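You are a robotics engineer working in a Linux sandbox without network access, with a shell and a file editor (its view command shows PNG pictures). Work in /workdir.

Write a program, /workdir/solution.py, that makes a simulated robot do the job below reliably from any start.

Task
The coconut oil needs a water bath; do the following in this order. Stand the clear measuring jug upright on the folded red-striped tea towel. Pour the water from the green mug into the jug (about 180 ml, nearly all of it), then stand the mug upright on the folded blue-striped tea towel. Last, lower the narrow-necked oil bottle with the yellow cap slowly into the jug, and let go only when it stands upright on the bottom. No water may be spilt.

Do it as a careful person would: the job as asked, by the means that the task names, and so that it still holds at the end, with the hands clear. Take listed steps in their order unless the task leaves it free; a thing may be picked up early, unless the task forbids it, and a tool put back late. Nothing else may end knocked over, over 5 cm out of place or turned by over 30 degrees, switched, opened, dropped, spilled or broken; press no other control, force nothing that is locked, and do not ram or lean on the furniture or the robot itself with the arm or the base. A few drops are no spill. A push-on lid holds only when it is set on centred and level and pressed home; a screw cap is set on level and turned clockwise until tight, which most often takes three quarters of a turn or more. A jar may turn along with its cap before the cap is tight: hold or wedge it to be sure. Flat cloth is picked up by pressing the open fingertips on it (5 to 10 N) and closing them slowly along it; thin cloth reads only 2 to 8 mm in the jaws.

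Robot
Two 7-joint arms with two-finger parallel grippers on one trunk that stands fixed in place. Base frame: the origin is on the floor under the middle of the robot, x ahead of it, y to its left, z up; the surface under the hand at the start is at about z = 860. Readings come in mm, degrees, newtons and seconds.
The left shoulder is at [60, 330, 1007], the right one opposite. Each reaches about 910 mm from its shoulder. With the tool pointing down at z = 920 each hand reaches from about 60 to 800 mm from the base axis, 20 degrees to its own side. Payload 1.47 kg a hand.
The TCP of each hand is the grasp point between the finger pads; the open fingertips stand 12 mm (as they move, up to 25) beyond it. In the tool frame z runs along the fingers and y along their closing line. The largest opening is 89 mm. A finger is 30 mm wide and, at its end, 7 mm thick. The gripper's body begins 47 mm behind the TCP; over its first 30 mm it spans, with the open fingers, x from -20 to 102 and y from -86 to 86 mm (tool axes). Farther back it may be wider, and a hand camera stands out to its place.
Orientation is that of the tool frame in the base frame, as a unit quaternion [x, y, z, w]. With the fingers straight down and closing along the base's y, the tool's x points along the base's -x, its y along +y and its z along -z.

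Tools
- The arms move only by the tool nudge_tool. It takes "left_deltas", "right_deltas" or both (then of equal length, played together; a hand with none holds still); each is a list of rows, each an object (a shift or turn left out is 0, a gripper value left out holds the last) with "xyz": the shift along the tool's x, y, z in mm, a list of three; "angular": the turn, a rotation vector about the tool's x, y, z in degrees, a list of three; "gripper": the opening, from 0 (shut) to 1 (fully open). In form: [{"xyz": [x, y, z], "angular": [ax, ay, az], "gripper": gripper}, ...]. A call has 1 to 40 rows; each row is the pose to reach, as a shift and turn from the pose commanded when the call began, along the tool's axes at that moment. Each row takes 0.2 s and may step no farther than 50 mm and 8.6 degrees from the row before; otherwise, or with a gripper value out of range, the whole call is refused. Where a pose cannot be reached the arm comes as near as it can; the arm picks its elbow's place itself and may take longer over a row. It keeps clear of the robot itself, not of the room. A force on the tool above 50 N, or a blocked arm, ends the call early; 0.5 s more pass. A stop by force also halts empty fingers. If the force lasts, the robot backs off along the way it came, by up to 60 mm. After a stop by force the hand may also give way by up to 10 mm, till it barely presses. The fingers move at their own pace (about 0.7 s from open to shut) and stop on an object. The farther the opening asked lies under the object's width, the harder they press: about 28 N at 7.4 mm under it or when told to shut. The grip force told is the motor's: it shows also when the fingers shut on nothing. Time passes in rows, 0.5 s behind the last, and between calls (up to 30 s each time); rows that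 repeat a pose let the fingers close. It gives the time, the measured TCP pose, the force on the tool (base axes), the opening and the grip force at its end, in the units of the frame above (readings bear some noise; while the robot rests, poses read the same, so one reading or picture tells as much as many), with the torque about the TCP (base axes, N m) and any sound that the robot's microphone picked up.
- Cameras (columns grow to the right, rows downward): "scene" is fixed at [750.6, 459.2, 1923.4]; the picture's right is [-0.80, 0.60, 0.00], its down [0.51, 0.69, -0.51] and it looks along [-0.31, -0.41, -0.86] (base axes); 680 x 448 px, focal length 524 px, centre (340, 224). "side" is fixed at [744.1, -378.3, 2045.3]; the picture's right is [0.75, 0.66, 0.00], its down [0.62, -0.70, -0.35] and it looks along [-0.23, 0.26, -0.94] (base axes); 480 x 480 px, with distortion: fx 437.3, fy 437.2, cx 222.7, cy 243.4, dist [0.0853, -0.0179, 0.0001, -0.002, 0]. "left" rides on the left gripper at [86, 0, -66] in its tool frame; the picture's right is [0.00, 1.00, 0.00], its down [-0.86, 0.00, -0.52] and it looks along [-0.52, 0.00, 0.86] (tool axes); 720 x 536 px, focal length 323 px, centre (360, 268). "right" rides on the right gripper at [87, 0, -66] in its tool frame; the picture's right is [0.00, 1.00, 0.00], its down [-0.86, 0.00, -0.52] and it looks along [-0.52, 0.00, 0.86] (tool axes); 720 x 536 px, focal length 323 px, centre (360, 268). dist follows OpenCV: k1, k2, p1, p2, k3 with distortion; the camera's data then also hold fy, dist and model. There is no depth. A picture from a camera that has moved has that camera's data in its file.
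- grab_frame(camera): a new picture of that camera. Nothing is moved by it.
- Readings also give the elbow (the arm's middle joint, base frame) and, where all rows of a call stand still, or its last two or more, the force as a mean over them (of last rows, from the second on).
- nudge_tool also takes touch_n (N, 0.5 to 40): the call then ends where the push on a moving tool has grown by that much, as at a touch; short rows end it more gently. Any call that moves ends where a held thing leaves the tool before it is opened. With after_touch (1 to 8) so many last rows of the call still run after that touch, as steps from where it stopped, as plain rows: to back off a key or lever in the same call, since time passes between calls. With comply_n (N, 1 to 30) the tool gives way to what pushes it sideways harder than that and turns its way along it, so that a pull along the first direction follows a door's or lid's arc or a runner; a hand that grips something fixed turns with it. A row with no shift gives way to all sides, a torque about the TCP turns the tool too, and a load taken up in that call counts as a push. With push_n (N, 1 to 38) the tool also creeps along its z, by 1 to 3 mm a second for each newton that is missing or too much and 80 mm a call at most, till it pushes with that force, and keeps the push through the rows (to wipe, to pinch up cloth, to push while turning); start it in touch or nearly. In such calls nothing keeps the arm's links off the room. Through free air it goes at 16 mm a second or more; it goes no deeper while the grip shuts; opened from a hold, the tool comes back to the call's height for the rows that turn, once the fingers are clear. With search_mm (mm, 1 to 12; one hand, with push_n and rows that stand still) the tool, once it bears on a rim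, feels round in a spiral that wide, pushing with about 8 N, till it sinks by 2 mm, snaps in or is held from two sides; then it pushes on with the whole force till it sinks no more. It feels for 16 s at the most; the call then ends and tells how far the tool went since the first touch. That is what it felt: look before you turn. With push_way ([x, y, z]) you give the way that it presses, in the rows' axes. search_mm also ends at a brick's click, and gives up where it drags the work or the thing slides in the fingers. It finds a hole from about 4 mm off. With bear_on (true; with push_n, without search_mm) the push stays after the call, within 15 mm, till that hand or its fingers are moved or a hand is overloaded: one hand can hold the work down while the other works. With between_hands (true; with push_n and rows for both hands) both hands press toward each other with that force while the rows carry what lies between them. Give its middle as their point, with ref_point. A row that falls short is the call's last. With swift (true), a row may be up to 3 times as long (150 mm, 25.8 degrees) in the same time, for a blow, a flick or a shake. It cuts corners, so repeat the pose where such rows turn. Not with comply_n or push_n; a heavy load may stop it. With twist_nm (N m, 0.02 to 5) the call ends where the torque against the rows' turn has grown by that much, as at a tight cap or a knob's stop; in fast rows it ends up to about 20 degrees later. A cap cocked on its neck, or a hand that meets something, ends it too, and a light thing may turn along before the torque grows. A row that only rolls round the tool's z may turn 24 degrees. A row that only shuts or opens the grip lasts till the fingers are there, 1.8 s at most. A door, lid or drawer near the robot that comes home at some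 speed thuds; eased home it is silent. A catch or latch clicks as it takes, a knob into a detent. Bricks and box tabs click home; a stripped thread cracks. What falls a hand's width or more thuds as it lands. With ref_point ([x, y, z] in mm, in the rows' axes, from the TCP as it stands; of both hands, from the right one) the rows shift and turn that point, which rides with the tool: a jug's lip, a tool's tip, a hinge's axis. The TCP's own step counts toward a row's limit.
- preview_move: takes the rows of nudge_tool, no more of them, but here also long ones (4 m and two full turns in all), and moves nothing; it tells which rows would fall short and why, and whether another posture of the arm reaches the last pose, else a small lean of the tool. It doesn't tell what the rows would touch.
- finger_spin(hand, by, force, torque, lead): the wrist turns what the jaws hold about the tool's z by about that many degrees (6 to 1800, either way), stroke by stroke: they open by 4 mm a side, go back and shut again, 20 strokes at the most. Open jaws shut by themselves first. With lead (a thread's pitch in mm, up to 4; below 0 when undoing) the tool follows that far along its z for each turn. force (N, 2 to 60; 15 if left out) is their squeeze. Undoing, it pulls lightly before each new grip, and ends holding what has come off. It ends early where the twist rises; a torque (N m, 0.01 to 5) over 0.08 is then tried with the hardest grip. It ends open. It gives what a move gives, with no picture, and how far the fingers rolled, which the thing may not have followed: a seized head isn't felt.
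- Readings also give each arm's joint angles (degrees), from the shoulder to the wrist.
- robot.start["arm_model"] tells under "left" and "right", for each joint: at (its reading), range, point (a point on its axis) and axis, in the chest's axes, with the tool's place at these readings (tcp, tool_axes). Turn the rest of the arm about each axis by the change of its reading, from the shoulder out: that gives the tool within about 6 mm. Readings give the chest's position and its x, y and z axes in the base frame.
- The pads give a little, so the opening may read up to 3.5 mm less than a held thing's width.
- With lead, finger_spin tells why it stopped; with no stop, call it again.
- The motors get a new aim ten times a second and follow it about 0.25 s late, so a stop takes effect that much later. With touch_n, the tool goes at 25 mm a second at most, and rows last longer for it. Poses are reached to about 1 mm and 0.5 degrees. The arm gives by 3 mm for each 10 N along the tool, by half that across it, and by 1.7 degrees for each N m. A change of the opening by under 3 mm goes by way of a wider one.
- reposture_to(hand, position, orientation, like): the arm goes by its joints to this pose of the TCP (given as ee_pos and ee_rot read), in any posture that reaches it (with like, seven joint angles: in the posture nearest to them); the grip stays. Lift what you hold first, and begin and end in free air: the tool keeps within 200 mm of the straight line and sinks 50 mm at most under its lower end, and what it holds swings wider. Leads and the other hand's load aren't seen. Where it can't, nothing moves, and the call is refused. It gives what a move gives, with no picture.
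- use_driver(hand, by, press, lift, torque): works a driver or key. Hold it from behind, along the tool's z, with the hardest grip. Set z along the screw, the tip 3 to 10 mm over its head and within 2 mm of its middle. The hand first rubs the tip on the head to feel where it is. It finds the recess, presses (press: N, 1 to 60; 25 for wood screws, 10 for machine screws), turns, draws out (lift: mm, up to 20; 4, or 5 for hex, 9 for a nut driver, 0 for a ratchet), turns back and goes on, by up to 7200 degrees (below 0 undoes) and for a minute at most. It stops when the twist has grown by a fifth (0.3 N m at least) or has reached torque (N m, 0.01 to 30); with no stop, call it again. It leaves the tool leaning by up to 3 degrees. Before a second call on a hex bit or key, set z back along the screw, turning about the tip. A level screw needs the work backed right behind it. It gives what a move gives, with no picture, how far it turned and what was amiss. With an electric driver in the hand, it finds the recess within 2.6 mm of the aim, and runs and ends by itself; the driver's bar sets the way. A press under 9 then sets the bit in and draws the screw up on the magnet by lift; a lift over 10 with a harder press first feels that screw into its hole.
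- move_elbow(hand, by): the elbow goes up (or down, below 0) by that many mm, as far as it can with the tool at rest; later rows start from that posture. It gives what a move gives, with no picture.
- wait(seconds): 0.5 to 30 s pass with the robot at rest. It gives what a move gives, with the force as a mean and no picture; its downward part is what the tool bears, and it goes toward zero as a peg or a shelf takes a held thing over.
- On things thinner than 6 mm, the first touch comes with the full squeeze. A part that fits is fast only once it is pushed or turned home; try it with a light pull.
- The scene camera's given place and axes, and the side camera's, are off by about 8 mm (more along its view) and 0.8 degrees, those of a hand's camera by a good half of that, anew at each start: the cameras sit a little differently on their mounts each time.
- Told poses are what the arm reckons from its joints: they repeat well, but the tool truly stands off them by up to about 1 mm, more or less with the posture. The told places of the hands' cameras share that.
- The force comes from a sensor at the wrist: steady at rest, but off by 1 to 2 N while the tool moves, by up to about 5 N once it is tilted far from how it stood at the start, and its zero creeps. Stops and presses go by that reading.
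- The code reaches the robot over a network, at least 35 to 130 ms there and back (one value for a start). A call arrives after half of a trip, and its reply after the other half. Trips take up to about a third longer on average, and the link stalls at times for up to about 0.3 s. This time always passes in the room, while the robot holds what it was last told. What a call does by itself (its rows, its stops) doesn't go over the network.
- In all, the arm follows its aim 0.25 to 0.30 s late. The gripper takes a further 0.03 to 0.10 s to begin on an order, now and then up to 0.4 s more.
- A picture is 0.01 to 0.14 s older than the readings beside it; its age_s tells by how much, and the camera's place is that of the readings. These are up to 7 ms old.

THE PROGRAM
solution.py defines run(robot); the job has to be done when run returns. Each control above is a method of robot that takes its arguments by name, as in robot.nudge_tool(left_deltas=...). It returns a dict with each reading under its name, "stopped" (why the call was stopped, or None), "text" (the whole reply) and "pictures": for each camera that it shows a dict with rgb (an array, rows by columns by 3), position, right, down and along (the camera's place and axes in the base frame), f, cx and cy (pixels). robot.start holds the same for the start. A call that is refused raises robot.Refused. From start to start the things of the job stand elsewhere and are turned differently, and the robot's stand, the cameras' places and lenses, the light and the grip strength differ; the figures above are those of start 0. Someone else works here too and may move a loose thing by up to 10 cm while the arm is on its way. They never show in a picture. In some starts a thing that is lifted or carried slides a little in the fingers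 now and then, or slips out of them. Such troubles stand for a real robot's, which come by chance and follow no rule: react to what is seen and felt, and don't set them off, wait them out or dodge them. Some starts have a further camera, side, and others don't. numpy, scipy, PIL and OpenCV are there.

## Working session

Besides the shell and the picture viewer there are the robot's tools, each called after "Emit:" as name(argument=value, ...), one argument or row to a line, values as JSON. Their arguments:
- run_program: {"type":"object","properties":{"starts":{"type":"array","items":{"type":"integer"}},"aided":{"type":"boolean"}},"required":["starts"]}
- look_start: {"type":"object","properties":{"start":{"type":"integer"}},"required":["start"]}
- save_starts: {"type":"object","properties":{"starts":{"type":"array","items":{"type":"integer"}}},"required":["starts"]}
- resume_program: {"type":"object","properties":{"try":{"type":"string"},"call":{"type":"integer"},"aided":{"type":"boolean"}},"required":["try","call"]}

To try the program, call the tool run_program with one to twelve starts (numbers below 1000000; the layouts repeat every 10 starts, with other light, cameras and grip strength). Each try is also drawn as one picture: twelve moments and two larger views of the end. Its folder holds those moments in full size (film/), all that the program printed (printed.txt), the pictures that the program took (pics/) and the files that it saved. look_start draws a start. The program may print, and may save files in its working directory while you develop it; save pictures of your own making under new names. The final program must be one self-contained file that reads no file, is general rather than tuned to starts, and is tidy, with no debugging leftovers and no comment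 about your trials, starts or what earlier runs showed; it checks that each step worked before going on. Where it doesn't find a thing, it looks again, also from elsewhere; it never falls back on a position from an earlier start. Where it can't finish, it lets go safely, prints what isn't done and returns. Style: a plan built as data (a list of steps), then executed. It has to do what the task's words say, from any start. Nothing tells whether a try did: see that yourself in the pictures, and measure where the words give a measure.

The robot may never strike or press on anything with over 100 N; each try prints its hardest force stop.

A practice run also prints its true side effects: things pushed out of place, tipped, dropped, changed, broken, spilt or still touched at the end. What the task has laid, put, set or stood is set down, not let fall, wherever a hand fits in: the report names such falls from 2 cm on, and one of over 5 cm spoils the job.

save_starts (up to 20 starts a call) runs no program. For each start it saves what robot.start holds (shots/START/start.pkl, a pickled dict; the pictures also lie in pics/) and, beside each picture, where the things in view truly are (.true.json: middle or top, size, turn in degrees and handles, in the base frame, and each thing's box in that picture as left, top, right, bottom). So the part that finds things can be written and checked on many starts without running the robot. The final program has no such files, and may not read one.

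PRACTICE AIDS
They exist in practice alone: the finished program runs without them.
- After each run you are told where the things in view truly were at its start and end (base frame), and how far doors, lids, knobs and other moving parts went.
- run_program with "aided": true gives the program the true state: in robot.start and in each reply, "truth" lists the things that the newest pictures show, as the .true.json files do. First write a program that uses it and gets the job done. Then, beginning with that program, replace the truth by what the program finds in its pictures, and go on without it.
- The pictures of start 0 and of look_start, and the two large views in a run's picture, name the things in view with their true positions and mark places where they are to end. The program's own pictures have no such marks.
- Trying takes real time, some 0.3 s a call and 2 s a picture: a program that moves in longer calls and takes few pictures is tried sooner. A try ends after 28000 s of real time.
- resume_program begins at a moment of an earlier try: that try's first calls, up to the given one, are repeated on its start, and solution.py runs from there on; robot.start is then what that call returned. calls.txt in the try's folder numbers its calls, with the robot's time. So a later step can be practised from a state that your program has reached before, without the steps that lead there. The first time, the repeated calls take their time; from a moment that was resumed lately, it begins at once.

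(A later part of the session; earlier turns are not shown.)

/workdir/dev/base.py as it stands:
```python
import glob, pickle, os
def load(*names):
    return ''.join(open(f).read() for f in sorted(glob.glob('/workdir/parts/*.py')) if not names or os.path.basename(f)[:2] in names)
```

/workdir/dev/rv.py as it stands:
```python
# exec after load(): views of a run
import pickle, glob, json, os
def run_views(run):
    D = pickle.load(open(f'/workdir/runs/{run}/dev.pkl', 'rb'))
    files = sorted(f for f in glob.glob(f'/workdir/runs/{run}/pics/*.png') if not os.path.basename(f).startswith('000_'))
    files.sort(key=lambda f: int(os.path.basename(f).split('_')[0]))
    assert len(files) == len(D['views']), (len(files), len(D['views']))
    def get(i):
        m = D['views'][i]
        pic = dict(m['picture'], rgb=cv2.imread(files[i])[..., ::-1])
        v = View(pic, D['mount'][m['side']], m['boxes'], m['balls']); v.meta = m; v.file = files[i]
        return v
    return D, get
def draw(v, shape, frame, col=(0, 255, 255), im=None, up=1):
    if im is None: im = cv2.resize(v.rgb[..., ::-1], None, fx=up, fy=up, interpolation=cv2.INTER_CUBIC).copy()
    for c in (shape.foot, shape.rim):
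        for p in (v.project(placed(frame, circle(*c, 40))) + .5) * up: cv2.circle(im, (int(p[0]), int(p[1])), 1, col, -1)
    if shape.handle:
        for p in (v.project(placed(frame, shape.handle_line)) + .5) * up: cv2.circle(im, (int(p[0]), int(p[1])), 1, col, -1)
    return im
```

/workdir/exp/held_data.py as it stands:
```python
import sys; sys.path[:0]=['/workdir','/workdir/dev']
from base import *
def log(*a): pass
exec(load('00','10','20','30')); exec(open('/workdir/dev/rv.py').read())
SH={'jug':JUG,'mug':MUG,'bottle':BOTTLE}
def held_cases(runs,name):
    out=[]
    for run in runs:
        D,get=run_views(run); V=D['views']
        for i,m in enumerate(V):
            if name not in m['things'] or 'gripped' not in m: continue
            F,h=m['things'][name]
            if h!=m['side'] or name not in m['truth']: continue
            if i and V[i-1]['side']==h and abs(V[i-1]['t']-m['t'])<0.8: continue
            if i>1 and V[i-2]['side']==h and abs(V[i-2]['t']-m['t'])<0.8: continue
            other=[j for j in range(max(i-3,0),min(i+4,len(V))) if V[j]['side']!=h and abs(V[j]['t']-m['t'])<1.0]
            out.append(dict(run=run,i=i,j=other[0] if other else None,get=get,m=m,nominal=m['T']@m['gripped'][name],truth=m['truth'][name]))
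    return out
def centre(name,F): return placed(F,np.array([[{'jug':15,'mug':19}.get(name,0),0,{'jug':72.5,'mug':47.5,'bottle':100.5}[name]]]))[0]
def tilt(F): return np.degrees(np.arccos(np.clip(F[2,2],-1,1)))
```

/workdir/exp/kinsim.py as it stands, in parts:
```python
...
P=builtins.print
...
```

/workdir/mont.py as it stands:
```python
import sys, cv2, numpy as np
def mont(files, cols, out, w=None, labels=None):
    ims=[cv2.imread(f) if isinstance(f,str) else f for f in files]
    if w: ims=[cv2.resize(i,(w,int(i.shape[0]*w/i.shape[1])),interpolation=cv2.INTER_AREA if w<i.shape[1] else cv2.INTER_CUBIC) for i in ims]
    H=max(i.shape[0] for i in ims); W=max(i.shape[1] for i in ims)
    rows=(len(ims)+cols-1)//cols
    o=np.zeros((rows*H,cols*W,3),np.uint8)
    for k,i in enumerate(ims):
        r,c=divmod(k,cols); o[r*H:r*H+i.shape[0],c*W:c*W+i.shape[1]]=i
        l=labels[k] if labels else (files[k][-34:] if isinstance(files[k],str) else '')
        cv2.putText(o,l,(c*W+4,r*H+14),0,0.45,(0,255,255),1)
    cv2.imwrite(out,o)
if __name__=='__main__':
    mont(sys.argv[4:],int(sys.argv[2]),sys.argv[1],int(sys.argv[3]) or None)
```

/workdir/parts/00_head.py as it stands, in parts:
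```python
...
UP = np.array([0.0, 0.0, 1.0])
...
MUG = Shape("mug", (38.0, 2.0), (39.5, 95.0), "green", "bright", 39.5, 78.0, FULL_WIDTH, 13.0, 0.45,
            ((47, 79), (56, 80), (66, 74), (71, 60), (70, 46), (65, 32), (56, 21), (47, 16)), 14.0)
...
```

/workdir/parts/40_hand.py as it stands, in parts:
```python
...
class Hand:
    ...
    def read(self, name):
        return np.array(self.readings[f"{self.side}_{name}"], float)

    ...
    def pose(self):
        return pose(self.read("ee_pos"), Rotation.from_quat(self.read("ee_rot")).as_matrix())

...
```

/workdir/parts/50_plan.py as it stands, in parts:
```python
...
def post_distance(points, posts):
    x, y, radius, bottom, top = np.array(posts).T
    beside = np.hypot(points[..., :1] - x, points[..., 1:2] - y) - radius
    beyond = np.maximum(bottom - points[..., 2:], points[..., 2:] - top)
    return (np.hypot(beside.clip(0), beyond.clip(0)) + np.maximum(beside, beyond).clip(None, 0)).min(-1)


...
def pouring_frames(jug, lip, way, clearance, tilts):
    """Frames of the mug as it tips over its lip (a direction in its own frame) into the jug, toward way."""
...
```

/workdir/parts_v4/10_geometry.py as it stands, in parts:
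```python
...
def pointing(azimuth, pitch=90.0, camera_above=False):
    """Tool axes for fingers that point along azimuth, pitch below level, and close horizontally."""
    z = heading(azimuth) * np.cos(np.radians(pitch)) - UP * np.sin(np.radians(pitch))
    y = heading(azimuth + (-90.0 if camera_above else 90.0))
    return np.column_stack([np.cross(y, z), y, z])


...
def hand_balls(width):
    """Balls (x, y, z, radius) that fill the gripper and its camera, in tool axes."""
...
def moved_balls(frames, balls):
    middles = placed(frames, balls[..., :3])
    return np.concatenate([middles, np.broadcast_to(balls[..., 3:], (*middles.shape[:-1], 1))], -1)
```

```bash
cd /workdir && export OMP_NUM_THREADS=1 OPENBLAS_NUM_THREADS=1; cat > /tmp/t.py <<'EOF'
import sys; sys.argv=['x']; exec(open('/workdir/exp/kinsim.py').read().split("if __name__")[0])
jug=pose((0,0,0.)); HB=hand_balls(77.)
for pitch,back in ((40,5),(45,3),(55,0),(65,0)):
  for above in (False,True):
    d=min((41+back-39.5*np.cos(np.radians(pitch)))/np.sin(np.radians(pitch)),36)
    g=pose(UP*(95-d),pointing(180.,float(pitch),above))@pose((0,0,-back))
    row=[]
    for side in (0,45,60,75,90):
        r=[]
        for c in (26.,40.,55.):
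            b=moved_balls(pouring_frames(jug,180.+side,0.,c,[45,60,75,90,108.])@g,HB)
            room=post_distance(b[...,:3],[(0,0,62,0,145)])-b[...,3]; r.append(round(room.min()))
        k=np.unravel_index(room.argmin(),room.shape); row.append(f"{side}:{r} t{k[0]}b{k[1]}")
    P(pitch,round(d),above,*row)
EOF
python3 /tmp/t.py; grep -n "closed 7" -A3 runs/021_start39/log.txt | head -5 | cut -c1-120
```

```text
40 24 False 0:[50, 56, 58] t1b0 45:[22, 29, 32] t2b0 60:[10, 22, 26] t2b0 75:[-6, 5, 14] t3b2 90:[-18, -8, 1] t3b2
40 24 True 0:[27, 38, 52] t4b10 45:[22, 29, 32] t2b4 60:[10, 22, 26] t2b4 75:[-6, 5, 14] t3b6 90:[-18, -8, 1] t3b6
45 23 False 0:[49, 55, 57] t1b0 45:[22, 29, 31] t2b0 60:[6, 19, 25] t2b0 75:[-8, 4, 13] t3b2 90:[-19, -8, 1] t3b2
45 23 True 0:[16, 26, 40] t4b10 45:[17, 28, 31] t2b4 60:[6, 19, 25] t2b4 75:[-8, 4, 13] t3b6 90:[-19, -8, 1] t3b6
55 22 False 0:[37, 50, 55] t1b0 45:[15, 27, 29] t2b0 60:[1, 15, 23] t3b2 75:[-12, 2, 10] t3b2 90:[-21, -8, 1] t3b2
55 22 True 0:[-6, 3, 16] t4b10 45:[2, 12, 25] t4b10 60:[1, 15, 23] t3b6 75:[-12, 2, 10] t3b6 90:[-21, -8, 1] t3b6
65 27 False 0:[18, 31, 45] t4b12 45:[10, 24, 29] t2b0 60:[-3, 11, 20] t3b2 75:[-13, 0, 8] t3b2 90:[-21, -8, 1] t3b2
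65 27 True 0:[-24, -18, -3] t4b10 45:[-11, -1, 13] t4b10 60:[-3, 10, 20] t3b6 75:[-13, 0, 8] t3b6 90:[-21, -8, 1] t3b6
66:[180s #114 v33] closed 77.20 20.9 [0.1 0.4 0.5] [-0. -0.  0.] 
67-[182s #115 v33] carried False 77.20 mug foot [ 484. -408.  906.] tilt 0 | true-est [ 1.7 -1.2 -0.7] tilt 0 J [-16.  2
68-[182s #116 v34] grip mug foot [ 484. -408.  905.] tilt 1 | true-est [ 1.6 -1.2  0. ] tilt 0 0.86 (np.float64(0.976615
69-[182s #118 v36] spot jug [445.3 -95.5 877. ] yaw 0 0.66 ERR [ 0.7 -0.9  0. ]
--
```

```bash
cd /workdir && cat > /tmp/t2.py <<'EOF'
exec(open('/workdir/exp/held_data.py').read())
from mont import mont
ims=[];lab=[]
for run,idx in (('021_start36',[40,41,42,43,44,48]),('021_start39',[41,60,61])):
    D,get=run_views(run); V=D['views']
    for i in idx:
        v=get(i); ims.append(draw(v,MUG,V[i]['things']['mug'][0])); lab.append(f"{run[-7:]} v{i} tilt {V[i]['truth']['mug'][2]}")
mont(ims,3,'/workdir/viz/a.png',560,lab)
EOF
python3 /tmp/t2.py
```

```text
(no output)
```

View /workdir/viz/a.png

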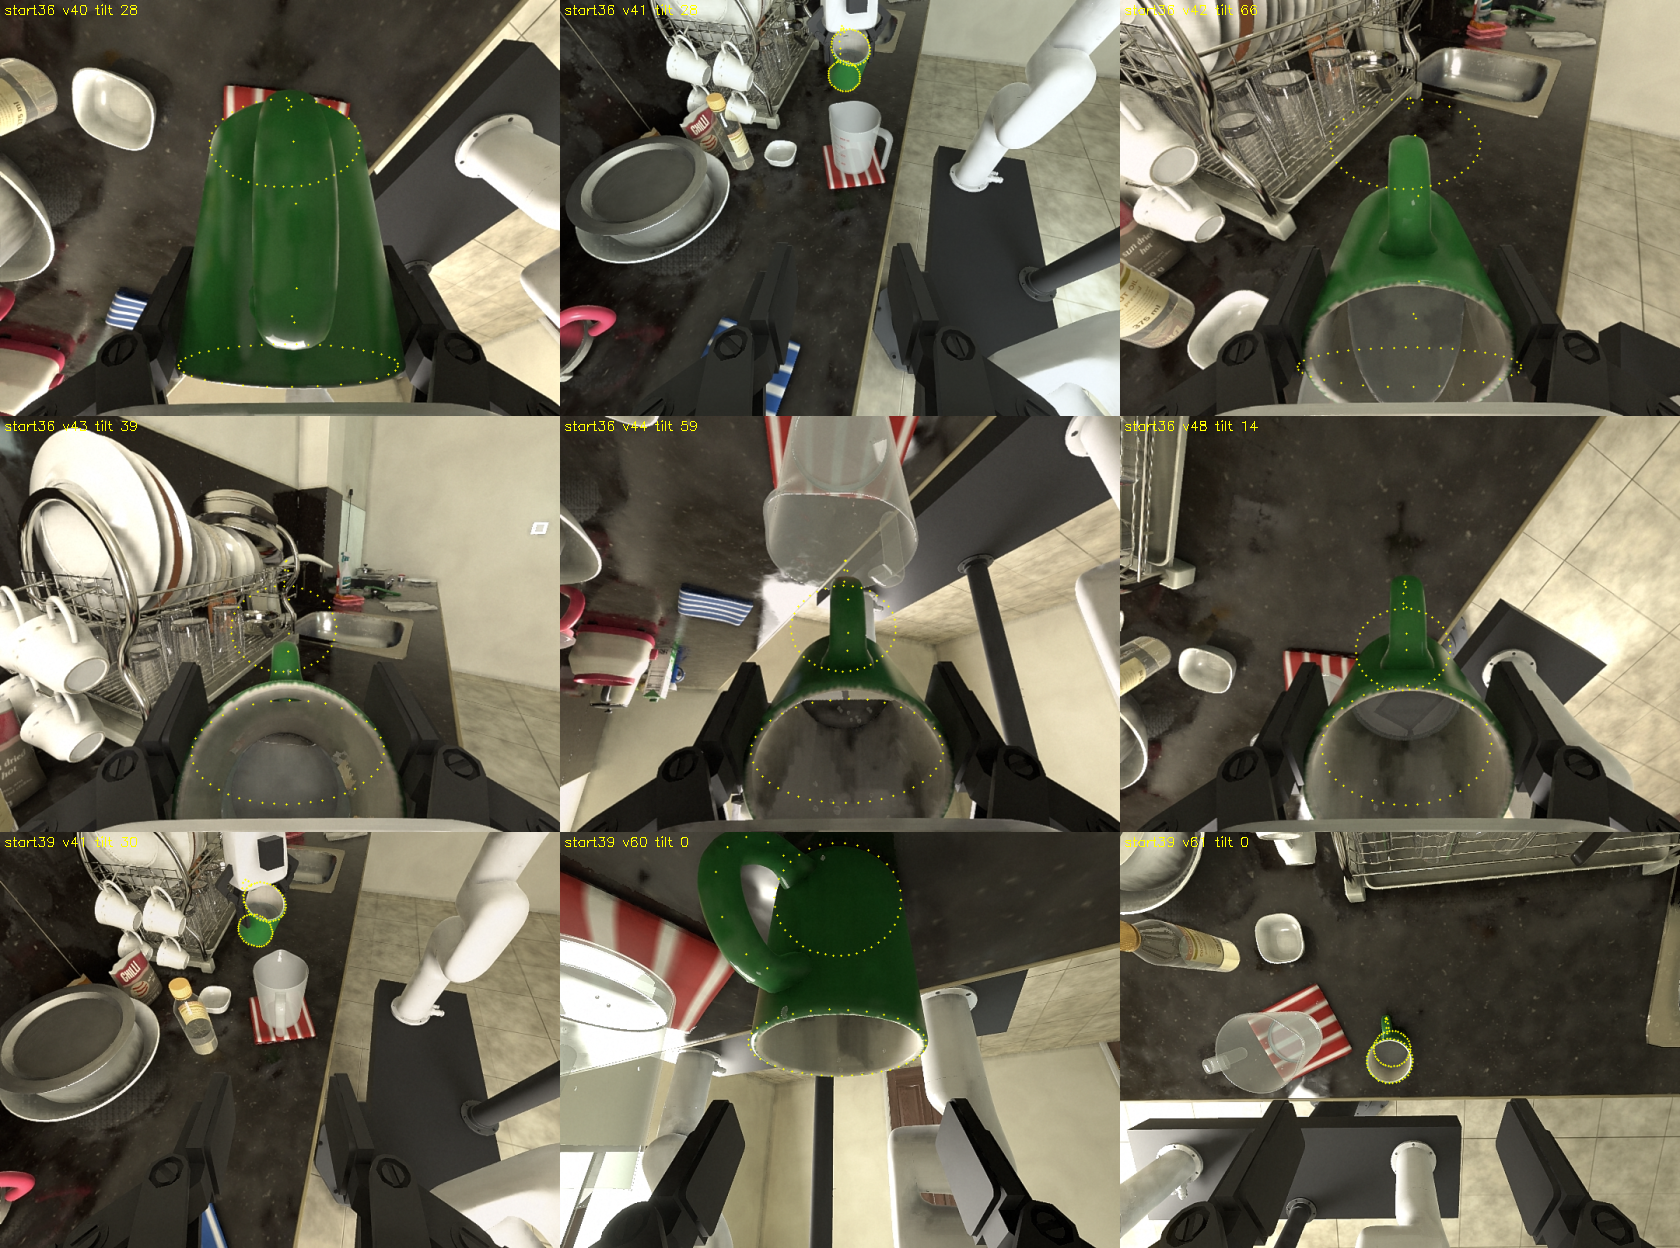

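```bash
cd /workdir; ls; wc -l parts/*.py; cat build.sh final.sh; cat parts/00_head.py parts/10_geometry.py parts/20_camera.py
```

```text
build.sh
dev
exp
final.sh
mont.py
parts
parts_v1
parts_v2
parts_v3
parts_v4
pics
runs
shots
show.sh
solution.py
start0
viz
  125 parts/00_head.py
  183 parts/10_geometry.py
  166 parts/20_camera.py
  178 parts/30_find.py
  113 parts/40_hand.py
  188 parts/50_plan.py
  331 parts/60_job.py
  220 parts/70_steps.py
 1504 total
#!/bin/bash
cd /workdir; cat parts/*.py dev/hooks.py > solution.py; python3 -c "import ast;ast.parse(open('solution.py').read())" && wc -l solution.py
#!/bin/bash
# clean build
cd /workdir; cat parts/*.py | grep -v '^\s*log(' > solution.py; python3 -c "import ast;ast.parse(open('solution.py').read())" && wc -l solution.py
"""Water bath for the coconut oil. Lengths are in mm, angles in degrees, forces in N."""
from collections import Counter
from contextlib import suppress
from copy import copy
from dataclasses import dataclass
from functools import cached_property
from itertools import combinations, product

import cv2
import numpy as np
from scipy import ndimage
from scipy.optimize import least_squares, minimize
from scipy.spatial.transform import Rotation

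UP = np.array([0.0, 0.0, 1.0])
COUNTER = 860.0
WORK_AREA = ((270.0, 860.0), (-760.0, 760.0))
TOWEL_SIDE, TOWEL_THICKNESS = 152.0, 17.0
FULL_WIDTH = 89.0
ROW_TIME = 0.2
FREE, CARRY, GENTLE, CREEP = (200.0, 38.0), (110.0, 28.0), (45.0, 15.0), (10.0, 5.0)   # mm and degrees a second
POURING = (320.0, 70.0)   # brisk and without a pause: a trickle would run down the mug's wall
DRY_TILTS, WET_TILTS = (0.0, 15.0, 30.0), (45.0, 60.0, 75.0, 90.0, 108.0)
POUR_INSIDE = 44.0        # how far the mug's lip is inside the jug's rim
POUR_CLEARANCE = 27.0     # between the mug's wall and the jug's rim
WATER_ML = 180.0
JUG_FLOOR = 4.0
CARRY_LEVEL = COUNTER + TOWEL_THICKNESS + 30.0   # of a carried thing's foot, where nothing is in its way
REST_PULL = np.array([0.1, 0.0, 0.4, 0.0, 0.1, 0.0, 0.0])
ROOM_TINT = np.array([1.04, 1.0, 0.86])
MOUNT_SPREAD = np.array([5.0, 5.0, 5.0, 0.5, 0.5, 0.5])


@dataclass(frozen=True)
class Shape:
    """A round thing in its own frame: origin under its axis, z up, x toward its handle."""
    name: str
    foot: tuple          # radius and height of the lower circle of the part that is sought in pictures
    rim: tuple           # radius and height of the upper one
    wall_ink: str
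    top_ink: str
    radius: float        # of the whole body
    jaws: float          # width where it is gripped
    opening: float       # of the fingers as they come
    play: float          # how far it may slide in the fingers before it is gripped anew
    trust: float         # the least score at which a match of it in the fingers is believed
    handle: tuple = ()   # radius and height along the handle's middle line
    handle_width: float = 0.0

    @property
    def height(self):
        return self.rim[1]

    @property
    def handle_line(self):
        return np.array([(radius, 0.0, z) for radius, z in self.handle]).reshape(-1, 3)

    @property
    def balls(self):
        """Balls (x, y, z, radius) that roughly fill it."""
        body = [(0, 0, z, self.radius) for z in np.linspace(0.7 * self.radius, self.height - self.radius, 4)]
        return np.array(body + [(radius, 0, z, self.handle_width / 2) for radius, z in self.handle[1::3]])

    @property
    def hull(self):
        return np.vstack([circle(self.radius, 0.0, 12), circle(self.radius, self.height, 12), self.handle_line])


JUG = Shape("jug", (50.0, 2.0), (59.5, 145.0), "pale", "pale", 62.0, 6.0, 44.0, 12.0, 0.42,
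            ((68, 133), (78, 133), (88, 130), (95, 118), (95, 103), (95, 88), (94, 73), (94, 58), (93, 43)), 22.0)
MUG = Shape("mug", (38.0, 2.0), (39.5, 95.0), "green", "bright", 39.5, 78.0, FULL_WIDTH, 13.0, 0.45,
            ((47, 79), (56, 80), (66, 74), (71, 60), (70, 46), (65, 32), (56, 21), (47, 16)), 14.0)
BOTTLE = Shape("bottle", (17.5, 181.0), (17.5, 204.0), "yellow", "yellow", 30.0, 35.0, 62.0, 11.0, 0.7)

HOVER = COUNTER + 255.0   # a TCP height from which the fingers clear every thing of the job
STAND = (-20.0, 0.0, 40.0, 0.0, 2000.0)   # the robot's own post: x, y, radius, bottom, top
CAMERA_PLACE = np.array([86.0, 0.0, -66.0])
BEST_SIGHT = np.array([-0.40, 0.0, 0.9165])   # in tool axes: in the picture's middle, clear of the fingers

# Groups of the left hand's poses (place, azimuth, pitch) for the survey; the right hand's are mirrored.
# A group of three is a stereo set.
SURVEY = [
    [((400, 330, 1240), 45, 50)],
    [((440, 270, 1270), 0, 15), ((440, 220, 1270), 0, 15), ((470, 270, 1305), 0, 15)],
    [((400, 200, 1230), -50, 55)],
    [((440, 230, 1260), 0, 48), ((440, 180, 1260), 0, 48), ((395, 230, 1255), 0, 48)],
]
SURVEY_SHIFTS = np.array([(0.0, 0.0, 0.0), (-30.0, 90.0, 20.0), (10.0, -50.0, 30.0)])   # for each new attempt

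HEADINGS = np.arange(0.0, 360.0, 1.5)
BALL = np.array([way / np.linalg.norm(way) for way in product((-1.0, 0.0, 1.0), repeat=3) if any(way)])


class Mishap(Exception):
    """Something went otherwise than planned; the step can be tried again."""


@dataclass
class Thing:
    shape: Shape
    frame: np.ndarray            # where it was last seen or put
    holder: "Hand" = None
    in_hand: np.ndarray = None   # its frame in the holder's tool axes
    gripped: np.ndarray = None   # the same, as it was when the fingers shut
    seen: bool = False           # whether the last look for it found it; not so once it is let go
    evidence: np.ndarray = 0.0   # of where its handle points

    @property
    def now(self):
        return self.holder.pose @ self.in_hand if self.holder else self.frame

    def seen_at(self, frame, views):
        """Takes the place from the frame, and the handle's direction from all views since it last moved."""
        if gap(frame, self.frame)[0] > 15:
            self.evidence = handle_belief(self.frame, 0.3)
        self.frame, self.seen = pose(frame[:3, 3], self.frame[:3, :3]), True
        if self.shape.handle:
            self.evidence = self.evidence + handle_evidence(views, self.shape, frame)
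            self.frame = pose(frame[:3, 3], turn(UP, handle_heading(self.evidence)))
            log('handle', self.shape.name, self.frame)

    def left_at(self, level):
        """Notes that the hand no longer holds it."""
        self.frame, self.holder, self.seen = upright(at_height(self.now, level)), None, False
        self.evidence = handle_belief(self.frame, 3.0)


# ---------------------------------------------------------------- geometry

def pose(position, rotation=np.eye(3)):
    """A 4 x 4 pose, or a stack of them; most helpers here take stacks as well."""
    position = np.asarray(position, float)
    out = np.tile(np.eye(4), (*np.broadcast_shapes(position.shape[:-1], rotation.shape[:-2]), 1, 1))
    out[..., :3, :3], out[..., :3, 3] = rotation, position
    return out


def turn(axis, degrees):
    return Rotation.from_rotvec(axis * np.asarray(degrees, float)[..., None], degrees=True).as_matrix()


def heading(degrees):
    angle = np.radians(degrees)
    return np.stack([np.cos(angle), np.sin(angle), np.zeros_like(angle)], -1)


def bearing(vector):
    return np.degrees(np.arctan2(vector[..., 1], vector[..., 0]))


def wrapped(degrees):
    return (degrees + 180.0) % 360.0 - 180.0


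def pointing(azimuth, pitch=90.0, camera_above=False):
    """Tool axes for fingers that point along azimuth, pitch below level, and close horizontally."""
    z = heading(azimuth) * np.cos(np.radians(pitch)) - UP * np.sin(np.radians(pitch))
    y = heading(azimuth + (-90.0 if camera_above else 90.0))
    return np.column_stack([np.cross(y, z), y, z])


def shifted(frame, by):
    return pose(frame[..., :3, 3] + by, frame[..., :3, :3])


def at_height(frame, z):
    return shifted(frame, UP * (z - frame[..., 2, 3])[..., None])


def upright(frame):
    return pose(frame[:3, 3], turn(UP, bearing(frame[:3, 0])))


def lean(frame):
    return np.degrees(np.arccos(np.clip(frame[2, 2], -1.0, 1.0)))


def placed(frame, points):
    return points @ np.swapaxes(frame[..., :3, :3], -1, -2) + frame[..., None, :3, 3]


def gap(a, b):
    """The distance and the angle between two poses."""
    angle = Rotation.from_matrix(np.swapaxes(a[..., :3, :3], -1, -2) @ b[..., :3, :3]).magnitude()
    return np.linalg.norm(a[..., :3, 3] - b[..., :3, 3], axis=-1), np.degrees(angle)


def between(a, b, share):
    """The pose a share of the way from a to b."""
    spin = Rotation.from_matrix(np.swapaxes(a[..., :3, :3], -1, -2) @ b[..., :3, :3]).as_rotvec()
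    out = a + (b - a) * share
    out[..., :3, :3] = a[..., :3, :3] @ Rotation.from_rotvec(spin * share).as_matrix()
    return out


def circle(radius, z, count):
    angle = np.linspace(0.0, 2 * np.pi, count, endpoint=False)
    return np.column_stack([radius * np.cos(angle), radius * np.sin(angle), np.full(count, z)])


def unit(vectors):
    return vectors / np.maximum(np.linalg.norm(vectors, axis=-1, keepdims=True), 1e-9)


# ---------------------------------------------------------------- the arm's kinematics

class Chain:
    """Kinematics of one arm, for many postures at once. Joint angles are in radians."""

    def __init__(self, start, side):
        model = start["arm_model"][side]
        axes, origin = np.array(start["chest axes"]).T, np.array(start["chest position"])
        self.zero = np.radians(model["at"])
        self.low, self.high = np.radians(model["range"]).T
        self.points = np.array(model["point"]) @ axes.T + origin
        self.axes = unit(np.array(model["axis"]) @ axes.T)
        self.skews = np.array([np.cross(np.eye(3), axis) for axis in self.axes])
        self.tool = pose(axes @ model["tcp"] + origin,
                         Rotation.from_matrix(axes @ np.array(model["tool_axes"]).T).as_matrix())
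        self.shoulder = self.points[1]

    def forward(self, q):
        """Tool poses, and a point on and the direction of each joint's axis."""
        rotation, shift = np.tile(np.eye(3), (len(q), 1, 1)), np.zeros((len(q), 3))
        points, axes = np.empty((2, len(q), 7, 3))
        for i, (point, skew) in enumerate(zip(self.points, self.skews)):
            angle = (q[:, i] - self.zero[i])[:, None, None]
            points[:, i], axes[:, i] = rotation @ point + shift, rotation @ self.axes[i]
            rotation = rotation @ (np.eye(3) + np.sin(angle) * skew + (1 - np.cos(angle)) * (skew @ skew))
            shift = points[:, i] - rotation @ point
        tool = np.tile(np.eye(4), (len(q), 1, 1))
        tool[:, :3, :3], tool[:, :3, 3] = rotation @ self.tool[:3, :3], rotation @ self.tool[:3, 3] + shift
        return tool, points, axes

    def solve(self, q, goals, rounds, rest=None):
        """Goes to the goals by the least joint motion, as the arm does; also gives the miss in mm."""
        for done in range(rounds + 1):
            tool, points, axes = self.forward(q)
            spin = Rotation.from_matrix(goals[:, :3, :3] @ np.swapaxes(tool[:, :3, :3], 1, 2)).as_rotvec()
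            error = np.hstack([goals[:, :3, 3] - tool[:, :3, 3], 300.0 * spin])
            if done == rounds:
                return q, np.linalg.norm(error, axis=1)
            columns = np.concatenate([np.cross(axes, tool[:, None, :3, 3] - points), 300.0 * axes], axis=2)
            jacobian = np.swapaxes(columns, 1, 2)
            drift = np.zeros_like(q) if rest is None or done > rounds - 4 else REST_PULL * (rest - q)
            error = error[..., None] - jacobian @ drift[..., None]
            step = drift + (columns @ np.linalg.solve(jacobian @ columns + 20.0 * np.eye(6), error))[..., 0]
            q = q + step * np.minimum(1.0, 0.4 / np.abs(step).max(axis=1, keepdims=True).clip(1e-9))

    def postures(self, goals):
        """Elbow-up postures for the tool poses, and how far each misses."""
        wrists = goals[:, :3, 3] - 247.0 * goals[:, :3, 2] - self.shoulder
        rest = np.tile(np.radians([0.0, -10.0, 0.0, 90.0, 0.0, 80.0, 0.0]), (len(goals), 1))
        rest[:, 0] = np.arctan2(wrists[:, 1], wrists[:, 0]) * np.sign(self.axes[0, 2])
        tool, _, axes = self.forward(rest)
        rest[:, 6] = np.arctan2((np.cross(tool[:, :3, 1], goals[:, :3, 1]) * axes[:, 6]).sum(1),
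                                (tool[:, :3, 1] * goals[:, :3, 1]).sum(1))
        q, miss = self.solve(rest, goals, 30, rest)
        q[:, ::2] = (q[:, ::2] + np.pi) % (2 * np.pi) - np.pi
        return q, miss

    def swing(self, q, goals, steps=12):
        """The postures on the straight way through the joints' space."""
        return [q + (goals - q) * share for share in np.linspace(0.0, 1.0, steps + 1)[1:]]

    def margin(self, q):
        """Degrees left to the nearest joint stop."""
        return np.degrees(np.minimum(q - self.low, self.high - q).min(axis=1))


def box(*spans):
    return np.array(list(product(*spans)), float)


def fingertip(width):
    """How far the fingertips stand beyond the TCP."""
    return 12.0 + 13.0 * np.sqrt(max(1.0 - (width / FULL_WIDTH) ** 2, 0.0))


def finger_boxes(width):
    """Corners of the parts of the gripper that its own camera sees, in tool axes."""
    half, tip = width / 2, fingertip(width)
    finger = [box((-16.5, 16.5), (half - 2, half + 11), (tip - 50, tip + 1)),
              box((-18, 18), (half - 8, half + 42), (-56, tip - 42))]
    return finger + [part * [1, -1, 1] for part in finger] + [box((-30, 30), (-45, 45), (-58, -45))]


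def hand_balls(width):
    """Balls (x, y, z, radius) that fill the gripper and its camera, in tool axes."""
    half, tip = width / 2, fingertip(width)
    finger = np.array([(0, half + 2, tip - 10, 13), (0, half + 4, tip - 35, 15), (0, half + 22, tip - 68, 21),
                       (0, 25, -75, 30)])
    body = [(0, 0, -115, 42), (0, 0, -165, 44), (90, 0, -80, 24), (58, 0, -106, 14), (-44, 0, -102, 26)]
    return np.vstack([finger, finger * [1, -1, 1, 1], body])


def link_balls(points):
    """Balls that fill the arm's links, from the points on its joints' axes."""
    shares = np.array([0.0, 0.25, 0.5, 0.75])[:, None]
    middles = np.concatenate([points[:, None, a] + shares * (points[:, None, b] - points[:, None, a])
                              for a, b in ((1, 3), (3, 5))] + [points[:, 5:], points[:, 5:].mean(1, keepdims=True)], 1)
    radii = np.array([80, 80, 80, 80, 80, 80, 75, 65, 65, 55, 60.0])
    return np.concatenate([middles, np.broadcast_to(radii[:, None], (*middles.shape[:2], 1))], 2)


def moved_balls(frames, balls):
    middles = placed(frames, balls[..., :3])
    return np.concatenate([middles, np.broadcast_to(balls[..., 3:], (*middles.shape[:-1], 1))], -1)


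# ---------------------------------------------------------------- pictures

def excess(channel, others):
    """How far one colour channel stands out, as a share of its own value."""
    return (channel - others) / (channel + 30.0)


def ramp(values, low, high):
    return np.clip((values - low) / (high - low), 0.0, 1.0)


def balanced(rgb):
    """The picture without its camera's colour cast: what is nearly grey gets the tint of the room's light."""
    pixels = rgb[::4, ::4].reshape(-1, 3) + 1.0
    tints = pixels / pixels[:, 1:2] / ROOM_TINT
    greyish = (np.abs(np.log(tints)).max(1) < 0.35) & (pixels.min(1) > 20) & (pixels.max(1) < 245)
    return (rgb / np.median(np.vstack([tints[greyish], np.ones((200, 3))]), axis=0)).astype(np.float32)


# Each ink rises by about 1 from the surroundings to the thing that has it.
INKS = {
    "pale": lambda r, g, b: np.log(np.minimum(np.minimum(r, g), b) + 15.0) / 0.35,
    "bright": lambda r, g, b: np.log(g + 15.0) / 0.45,
    "green": lambda r, g, b: 2 * ramp(excess(g, np.maximum(r, b)), 0.09, 0.27),
    "yellow": lambda r, g, b: 2 * ramp(excess(r, b), 0.25, 0.45) * ramp(np.minimum(r, g), 35, 65),
    "red": lambda r, g, b: ramp(excess(r, np.maximum(g, b)), 0.2, 0.35),
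    "blue": lambda r, g, b: ramp(excess(b, r), 0.15, 0.3),
}


def sample(image, pixels):
    flat = pixels.reshape(-1, 2).astype(np.float32)
    rows = np.pad(flat, ((0, -len(flat) % 1024), (0, 0))).reshape(-1, 1024, 2)
    return cv2.remap(image, rows, None, cv2.INTER_LINEAR).ravel()[:len(flat)].reshape(pixels.shape[:-1])


class View:
    """A picture and its camera.

    mount is the camera's error, as a shift and a turn in its own axes. boxes (sets of corners)
    and balls (rows of x, y, z, radius) are the parts of the robot that may cover the scene.
    """

    def __init__(self, picture, mount=np.zeros(6), boxes=(), balls=()):
        self.picture, self.rgb = picture, np.ascontiguousarray(picture["rgb"])
        self.boxes, self.balls = list(boxes), balls
        self.focal = np.array([picture["f"], picture.get("fy", picture["f"])])
        self.centre = np.array([picture["cx"], picture["cy"]]) - 0.5
        self.size = np.array(self.rgb.shape[1::-1])
        self.colours, self.inks = cv2.split(balanced(self.rgb)), {}
        self.remount(mount)

    def remount(self, mount):
        told = np.column_stack([self.picture[name] for name in ("right", "down", "along")])
        self.origin = self.picture["position"] + told @ mount[:3]
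        self.axes = told @ Rotation.from_rotvec(mount[3:], degrees=True).as_matrix()
        self.__dict__.pop("clear", None)

    def project(self, points):
        local = (points - self.origin) @ self.axes
        return np.clip(local[..., :2] / np.maximum(local[..., 2:], 1e-3), -20, 20) * self.focal + self.centre

    def rays(self, pixels):
        flat = (pixels - self.centre) / self.focal
        return unit(np.concatenate([flat, np.ones_like(flat[..., :1])], -1) @ self.axes.T)

    def without(self, mask, boxes):
        for corners in boxes:
            if ((corners - self.origin) @ self.axes[:, 2]).min() > 1.0:
                cv2.fillConvexPoly(mask, cv2.convexHull(self.project(corners).astype(np.int32)), 0.0)
        return mask

    @cached_property
    def clear(self):
        """1 where the robot does not cover the scene."""
        mask = np.pad(np.ones(self.size[::-1] - 4, np.float32), 2)
        for *middle, radius in self.balls:
            ahead = (middle - self.origin) @ self.axes[:, 2]
            if ahead > 1.8 * radius:
                self.without(mask, [middle + radius * BALL])
        return self.without(mask, self.boxes)

    def behind(self, covers):
        """The same view, with more of it covered."""
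        view = copy(self)
        view.clear = self.without(self.clear.copy(), covers)
        return view

    def ink(self, name, blur):
        """An ink of the picture, blurred by about that many pixels."""
        key = name, max(round(2 * np.log2(blur)), -1)
        if key not in self.inks:
            if len(self.inks) >= 4:
                del self.inks[next(iter(self.inks))]
            ink = INKS[name](*self.colours).astype(np.float32)
            self.inks[key] = cv2.GaussianBlur(ink, (0, 0), 2 ** (key[1] / 2))
        return self.inks[key]

    @cached_property
    def grey(self):
        return np.sqrt(cv2.cvtColor(self.rgb, cv2.COLOR_RGB2GRAY).astype(np.float32))


def calibrate(views):
    """The mount error of a hand's camera: the one with which the rays to matching features meet."""
    sift = cv2.SIFT_create(2500, contrastThreshold=0.015, enable_precise_upscale=True)
    features = [sift.detectAndCompute((16 * view.grey).astype(np.uint8), view.clear.astype(np.uint8))
                for view in views]
    pairs = []
    for (a, (keys_a, codes_a)), (b, (keys_b, codes_b)) in combinations(zip(views, features), 2):
        matches = np.array([(keys_a[best.queryIdx].pt, keys_b[best.trainIdx].pt)
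                            for best, second in cv2.BFMatcher().knnMatch(codes_a, codes_b, k=2)
                            if best.distance < 0.72 * second.distance]).reshape(-1, 2, 2)
        pairs.append((a, b, matches[np.linalg.norm(matches[:, 0] - matches[:, 1], axis=1) > 4][:150]))

    def misses(mount):
        for view in views:
            view.remount(mount)
        out = []
        for a, b, matches in pairs:
            base, ray_a, ray_b = b.origin - a.origin, a.rays(matches[:, 0]), b.rays(matches[:, 1])
            across_a, across_b = np.cross(base, ray_a), np.cross(base, ray_b)
            out.append(a.focal[0] * (across_a * ray_b).sum(1) / np.sqrt((across_a ** 2 + across_b ** 2).sum(1)))
        return np.concatenate(out)

    def softened(mount, scale):
        miss = misses(mount)
        return np.concatenate([np.sign(miss) * np.sqrt(np.log1p((miss / scale) ** 2)), mount / MOUNT_SPREAD])

    mount = np.zeros(6)
    for scale in (4.0, 1.5, 0.5):
        mount = least_squares(softened, mount, args=(scale,)).x
    return mount, int((np.abs(misses(mount)) < 1.0).sum())


def surface_points(middle, *others):
    """Points on the edges and textures that three views taken side by side agree on."""
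    def texture(view):
        fine = cv2.GaussianBlur(view.grey, (0, 0), 0.8)
        return (fine - cv2.blur(fine, (9, 9))) * view.clear

    rays = middle.rays(np.stack(np.meshgrid(*map(np.arange, middle.size)), -1))
    rays /= (rays @ middle.axes[:, 2])[..., None]
    corners = np.array([(0, 0), (1, 0), (1, 1), (0, 1)]) * (middle.size - 1)
    depths = 1 / np.linspace(1 / 1000, 1 / 170, 100)
    own, theirs = texture(middle), [texture(view) for view in others]
    energy = cv2.blur(own ** 2, (9, 9)) + 0.01
    percents, best, top = [], np.zeros(own.shape, np.int16), np.full(own.shape, -1.0, np.float32)
    for index, depth in enumerate(depths):
        likeness = np.ones_like(top)
        for view, image in zip(others, theirs):
            there = view.project(middle.origin + depth * rays[corners[:, 1], corners[:, 0]])
            warp = cv2.getPerspectiveTransform(there.astype(np.float32), corners.astype(np.float32))
            moved = cv2.warpPerspective(image, warp, tuple(middle.size))
            scale = np.sqrt(energy * (cv2.blur(moved ** 2, (9, 9)) + 0.01))
            likeness = np.minimum(likeness, cv2.blur(moved * own, (9, 9)) / scale)
        best[likeness > top], top = index, np.maximum(top, likeness)
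        percents.append(np.round(100 * likeness).astype(np.int8))
    sure = top > 0.65
    for index, percent in enumerate(percents):
        sure &= (np.abs(best - index) <= 4) | (percent < 100 * top - 15)
    kept = np.where(sure, best, -1).astype(np.int16)
    cv2.filterSpeckles(kept, -1, 60, 1)
    return (middle.origin + rays[kept >= 0] * depths[best[kept >= 0], None]).astype(np.float32)
```

```bash
cd /workdir; cat parts/30_find.py
```

```text
# ---------------------------------------------------------------- finding things

def soft(contrast):
    return contrast / np.sqrt(1.0 + contrast ** 2)


def outline_match(view, shape, frames, probe):
    """Summed contrast across the shape's outline, probe mm to each side, and how much of it is in view."""
    (foot_radius, foot_z), (rim_radius, rim_z) = shape.foot, shape.rim
    eyes = np.einsum("nji,nj->ni", frames[:, :3, :3], view.origin - frames[:, :3, 3])
    flare = (rim_radius - foot_radius) / (rim_z - foot_z)
    half = np.arccos(np.clip((foot_radius + flare * (eyes[:, 2] - foot_z)) / np.hypot(*eyes[:, :2].T), 0, 1))[:, None]
    spread = np.concatenate([np.linspace(-0.8, 0.8, 6), np.repeat([-1.0, 1.0], 5), np.zeros(24)])
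    around = np.concatenate([np.zeros(16), np.linspace(-np.pi, np.pi, 24, endpoint=False)])
    rise = np.concatenate([np.zeros(6), np.tile(np.linspace(0.15, 0.85, 5), 2), np.ones(24)])
    angle = np.arctan2(eyes[:, 1], eyes[:, 0])[:, None] + half * spread + around
    radial = np.stack([np.cos(angle), np.sin(angle), np.zeros_like(angle)], -1)
    points = radial * (foot_radius + rise * (rim_radius - foot_radius))[:, None] \
        + UP * (foot_z + rise * (rim_z - foot_z))[:, None]
    near_rim = (rise == 1) & (np.abs(around) < half)
    far_rim = (rise == 1) & ~near_rim
    outward = probe * unit(radial + 0.6 * UP * (1.0 * far_rim - (near_rim | (rise == 0)))[..., None])
    inner, outer = (view.project(placed(frames, points + sign * outward)) for sign in (-1, 1))
    blur = 0.45 * probe * view.focal[0] / np.median(np.linalg.norm(eyes - UP * rim_z, axis=1))
    wall, top = (sample(ink, inner) - sample(ink, outer)
                 for ink in (view.ink(shape.wall_ink, blur), view.ink(shape.top_ink, blur)))
    contrast = np.where(far_rim, top, np.where(near_rim, np.abs(wall), wall))
    weight = sample(view.clear, inner) * sample(view.clear, outer) * np.where(rise == 1, 1.0, np.minimum(half, 1.0))
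    weight = weight * ~(far_rim & (eyes[:, 2:] < rim_z))
    if shape.wall_ink == shape.top_ink:
        weight = weight * np.where(near_rim, 0.2, 1.0)
    return (np.maximum(soft(contrast), -0.2) * weight).mean(1), weight.mean(1)


def outline_score(views, shape, frames, probe):
    """Mean contrast across the outline, from about 0 to 1; near views count more."""
    weights = np.array([1 / np.linalg.norm(view.origin - frames[:, :3, 3].mean(0)) for view in views])
    matches = [outline_match(view, shape, frames, probe) for view in views]
    contrast, seen = np.tensordot(weights / weights.max(), matches, 1)
    return contrast / (np.maximum(seen, 0.35) + 0.03 * len(views))


def refine(views, shape, frame):
    """Slides the frame on its level to the best match; gives that and its score."""
    moves = box((0, -1, 1), (0, -1, 1), [0])
    for probe in (5.0, 3.0, 2.0, 1.5):
        for size in (0.5, 0.2):
            steps = pose(moves * probe * size)
            for _ in range(8):
                scores = outline_score(views, shape, frame @ steps, probe)
                frame = frame @ steps[scores.argmax()]
                if scores.argmax() == 0:
                    break
    return frame, float(outline_score(views, shape, frame[None], 3.0)[0])


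def handle_evidence(views, shape, frame):
    """For each of the HEADINGS: how plainly a handle shows there, and how much of it would be in view."""
    line = placed(pose(frame[:3, 3], turn(UP, HEADINGS)), shape.handle_line)
    body = placed(frame, np.vstack([circle(*shape.foot, 24), circle(*shape.rim, 24)]))
    evidence = np.zeros((2, len(HEADINGS)))
    for view in views:
        flank = (shape.handle_width / 2 + 4) * unit(np.cross(np.gradient(line, axis=1), line - view.origin))
        ink = view.ink(shape.wall_ink, 2.5 * view.focal[0] / np.linalg.norm(view.origin - line[0, 0]))
        middle, left, right = (sample(ink, view.project(line + side * flank)) for side in (0, -1, 1))
        shown = sample(view.behind([body]).clear, view.project(line))
        evidence += (shown * np.maximum(soft(middle - np.maximum(left, right)), -0.1)).mean(1), shown.mean(1)
    return evidence


def handle_belief(frame, strength):
    """Evidence that stands for a handle at the frame's x."""
    off = wrapped(HEADINGS - bearing(frame[:3, 0]))
    return strength * np.array([0.6 * np.exp(-(off / 15) ** 2), np.ones_like(off)])


def handle_heading(evidence):
    scores = ndimage.uniform_filter1d(evidence[0] / (evidence[1] + 0.4), 5, mode="wrap")
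    log('scores', scores.max(), scores[np.abs(wrapped(HEADINGS - HEADINGS[scores.argmax()])) > 30].max())
    return HEADINGS[scores.argmax()]


def grid(area, step):
    return np.stack(np.meshgrid(*(np.arange(low, high, step) for low, high in area), indexing="ij"), -1)


def area_around(frame, reach):
    return tuple((middle - reach, middle + reach) for middle in frame[:2, 3])


def find_standing(views, shape, area, level):
    """The best match for the shape standing upright in the area at that level, and its score."""
    spots = grid(area, 6.0 if shape.rim[0] < 30 else 8.0).reshape(-1, 2)
    frames = pose(np.column_stack([spots, np.full(len(spots), level)]))
    scores, found, batches = np.empty(len(frames)), [], 1 + len(frames) // 2500
    for batch in range(batches):
        scores[batch::batches] = outline_score(views, shape, frames[batch::batches], 7.0)
    for _ in range(4):
        best = scores.argmax()
        found.append(refine(views, shape, frames[best]))
        scores[np.linalg.norm(spots - spots[best], axis=1) < 30] = -1
    return max(found, key=lambda each: each[1])


def find_slid(view, shape, frame):
    """The frame of a held shape that may have slid down, as seen from the side, and the score of that match."""
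    slides = np.arange(-2.0, 46.0)
    frames = shifted(frame, -UP * slides[:, None])
    scores = sum(outline_score([view], shape, frames, probe) for probe in (1.5, 3.0)) / 2
    best = (scores - 0.002 * np.abs(slides)).argmax()
    return frames[best], float(scores[best])


def silhouette(view, shape, frame):
    """Where the shape's own colour would show, at half the picture's size."""
    mask = np.zeros(view.size[::-1] // 2, np.uint8)
    eye = placed(np.linalg.inv(frame), view.origin[None])[0]
    parts = [(np.vstack([circle(*shape.foot, 24), circle(*shape.rim, 24)]), 1)]
    if eye[2] > shape.height and shape.top_ink != shape.wall_ink:
        parts.append((circle(*shape.rim, 24), 0))
    if eye[0] > shape.radius and shape.handle:
        parts.append(((shape.handle_line[:, None] + box((1, 2), (-6.5, 6.5), (-4, 4))).reshape(-1, 3), 1))
    for points, value in parts:
        corners = np.round(8 * view.project(placed(frame, points)) - 4).astype(np.int32)
        cv2.fillConvexPoly(mask, cv2.convexHull(corners), value, shift=4)
    return mask


def find_held(view, shape, frame, tool):
    """The frame of a shape that may have slid and swung between the pads, as the holding hand's camera sees it.

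    Also gives how well its silhouette and its colour overlap, from 0 to 1.
    """
    ink = cv2.resize(view.ink(shape.wall_ink, 1.0).clip(0, 1), tuple(view.size // 2), interpolation=cv2.INTER_AREA)
    ink *= cv2.dilate(silhouette(view, shape, frame), np.ones((61, 61), np.uint8))
    total, axis = ink.sum(), tool[:3, 1]
    swings = float(bool(shape.handle))

    def moved(slide, aside, swing):
        pivot = tool[:3, 3] - abs(slide) * frame[:3, 2] + aside * np.cross(axis, frame[:3, 2])
        return pose(pivot, turn(axis, swing * swings)) @ shifted(frame, -tool[:3, 3])

    def miss(motion):
        mask = silhouette(view, shape, moved(*motion))
        shared = ink[mask > 0].sum()
        return np.abs(motion) @ (0.0004, 0.001, 0.0003) - shared / (total + mask.sum() - shared)

    starts = sorted(box(np.arange(0, 31, 5), [0], np.arange(-48, 49, 6) if swings else [0]), key=miss)[:3]
    best = min((minimize(miss, start, method="Nelder-Mead", tol=0.1,
                         options={"initial_simplex": start + 4 * np.eye(4, 3)}) for start in starts),
               key=lambda fit: fit.fun)
    return moved(*best.x), -best.fun


def find_towel(views, colour, area):
    """The middle of the striped square, and its score."""
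    cell = 3.0
    spots = grid([(low - 110, high + 110) for low, high in area], cell)
    points = np.dstack([spots, np.full(spots.shape[:2], COUNTER + 5.0)])   # its side and its reflection show too
    evidence, seen = np.zeros((2, *spots.shape[:2]), np.float32)
    for view in views:
        pixels = view.project(points)
        shown = sample(view.clear, pixels)
        cloth = cv2.morphologyEx(sample(view.ink(colour, 0.7), pixels) * shown, cv2.MORPH_CLOSE, np.ones((9, 9)))
        evidence += (2 * cloth - 1) * shown
        seen += shown
    evidence /= seen + 0.1
    offsets = grid([(-129.0, 130.0)] * 2, cell)
    best = -np.inf, None
    for yaw in range(0, 90, 6):
        edge = np.abs(offsets @ turn(UP, yaw)[:2, :2]).max(-1) - TOWEL_SIDE / 2
        kernel = (edge < 0) - 1.0 * ((edge >= 0) & (edge < 15))
        match = cv2.filter2D(evidence, -1, kernel / np.abs(kernel).sum(), borderType=cv2.BORDER_CONSTANT)
        if match.max() > best[0]:
            best = float(match.max()), pose(points.reshape(-1, 3)[match.argmax()], turn(UP, yaw))
    return at_height(best[1], COUNTER + TOWEL_THICKNESS), best[0]
```

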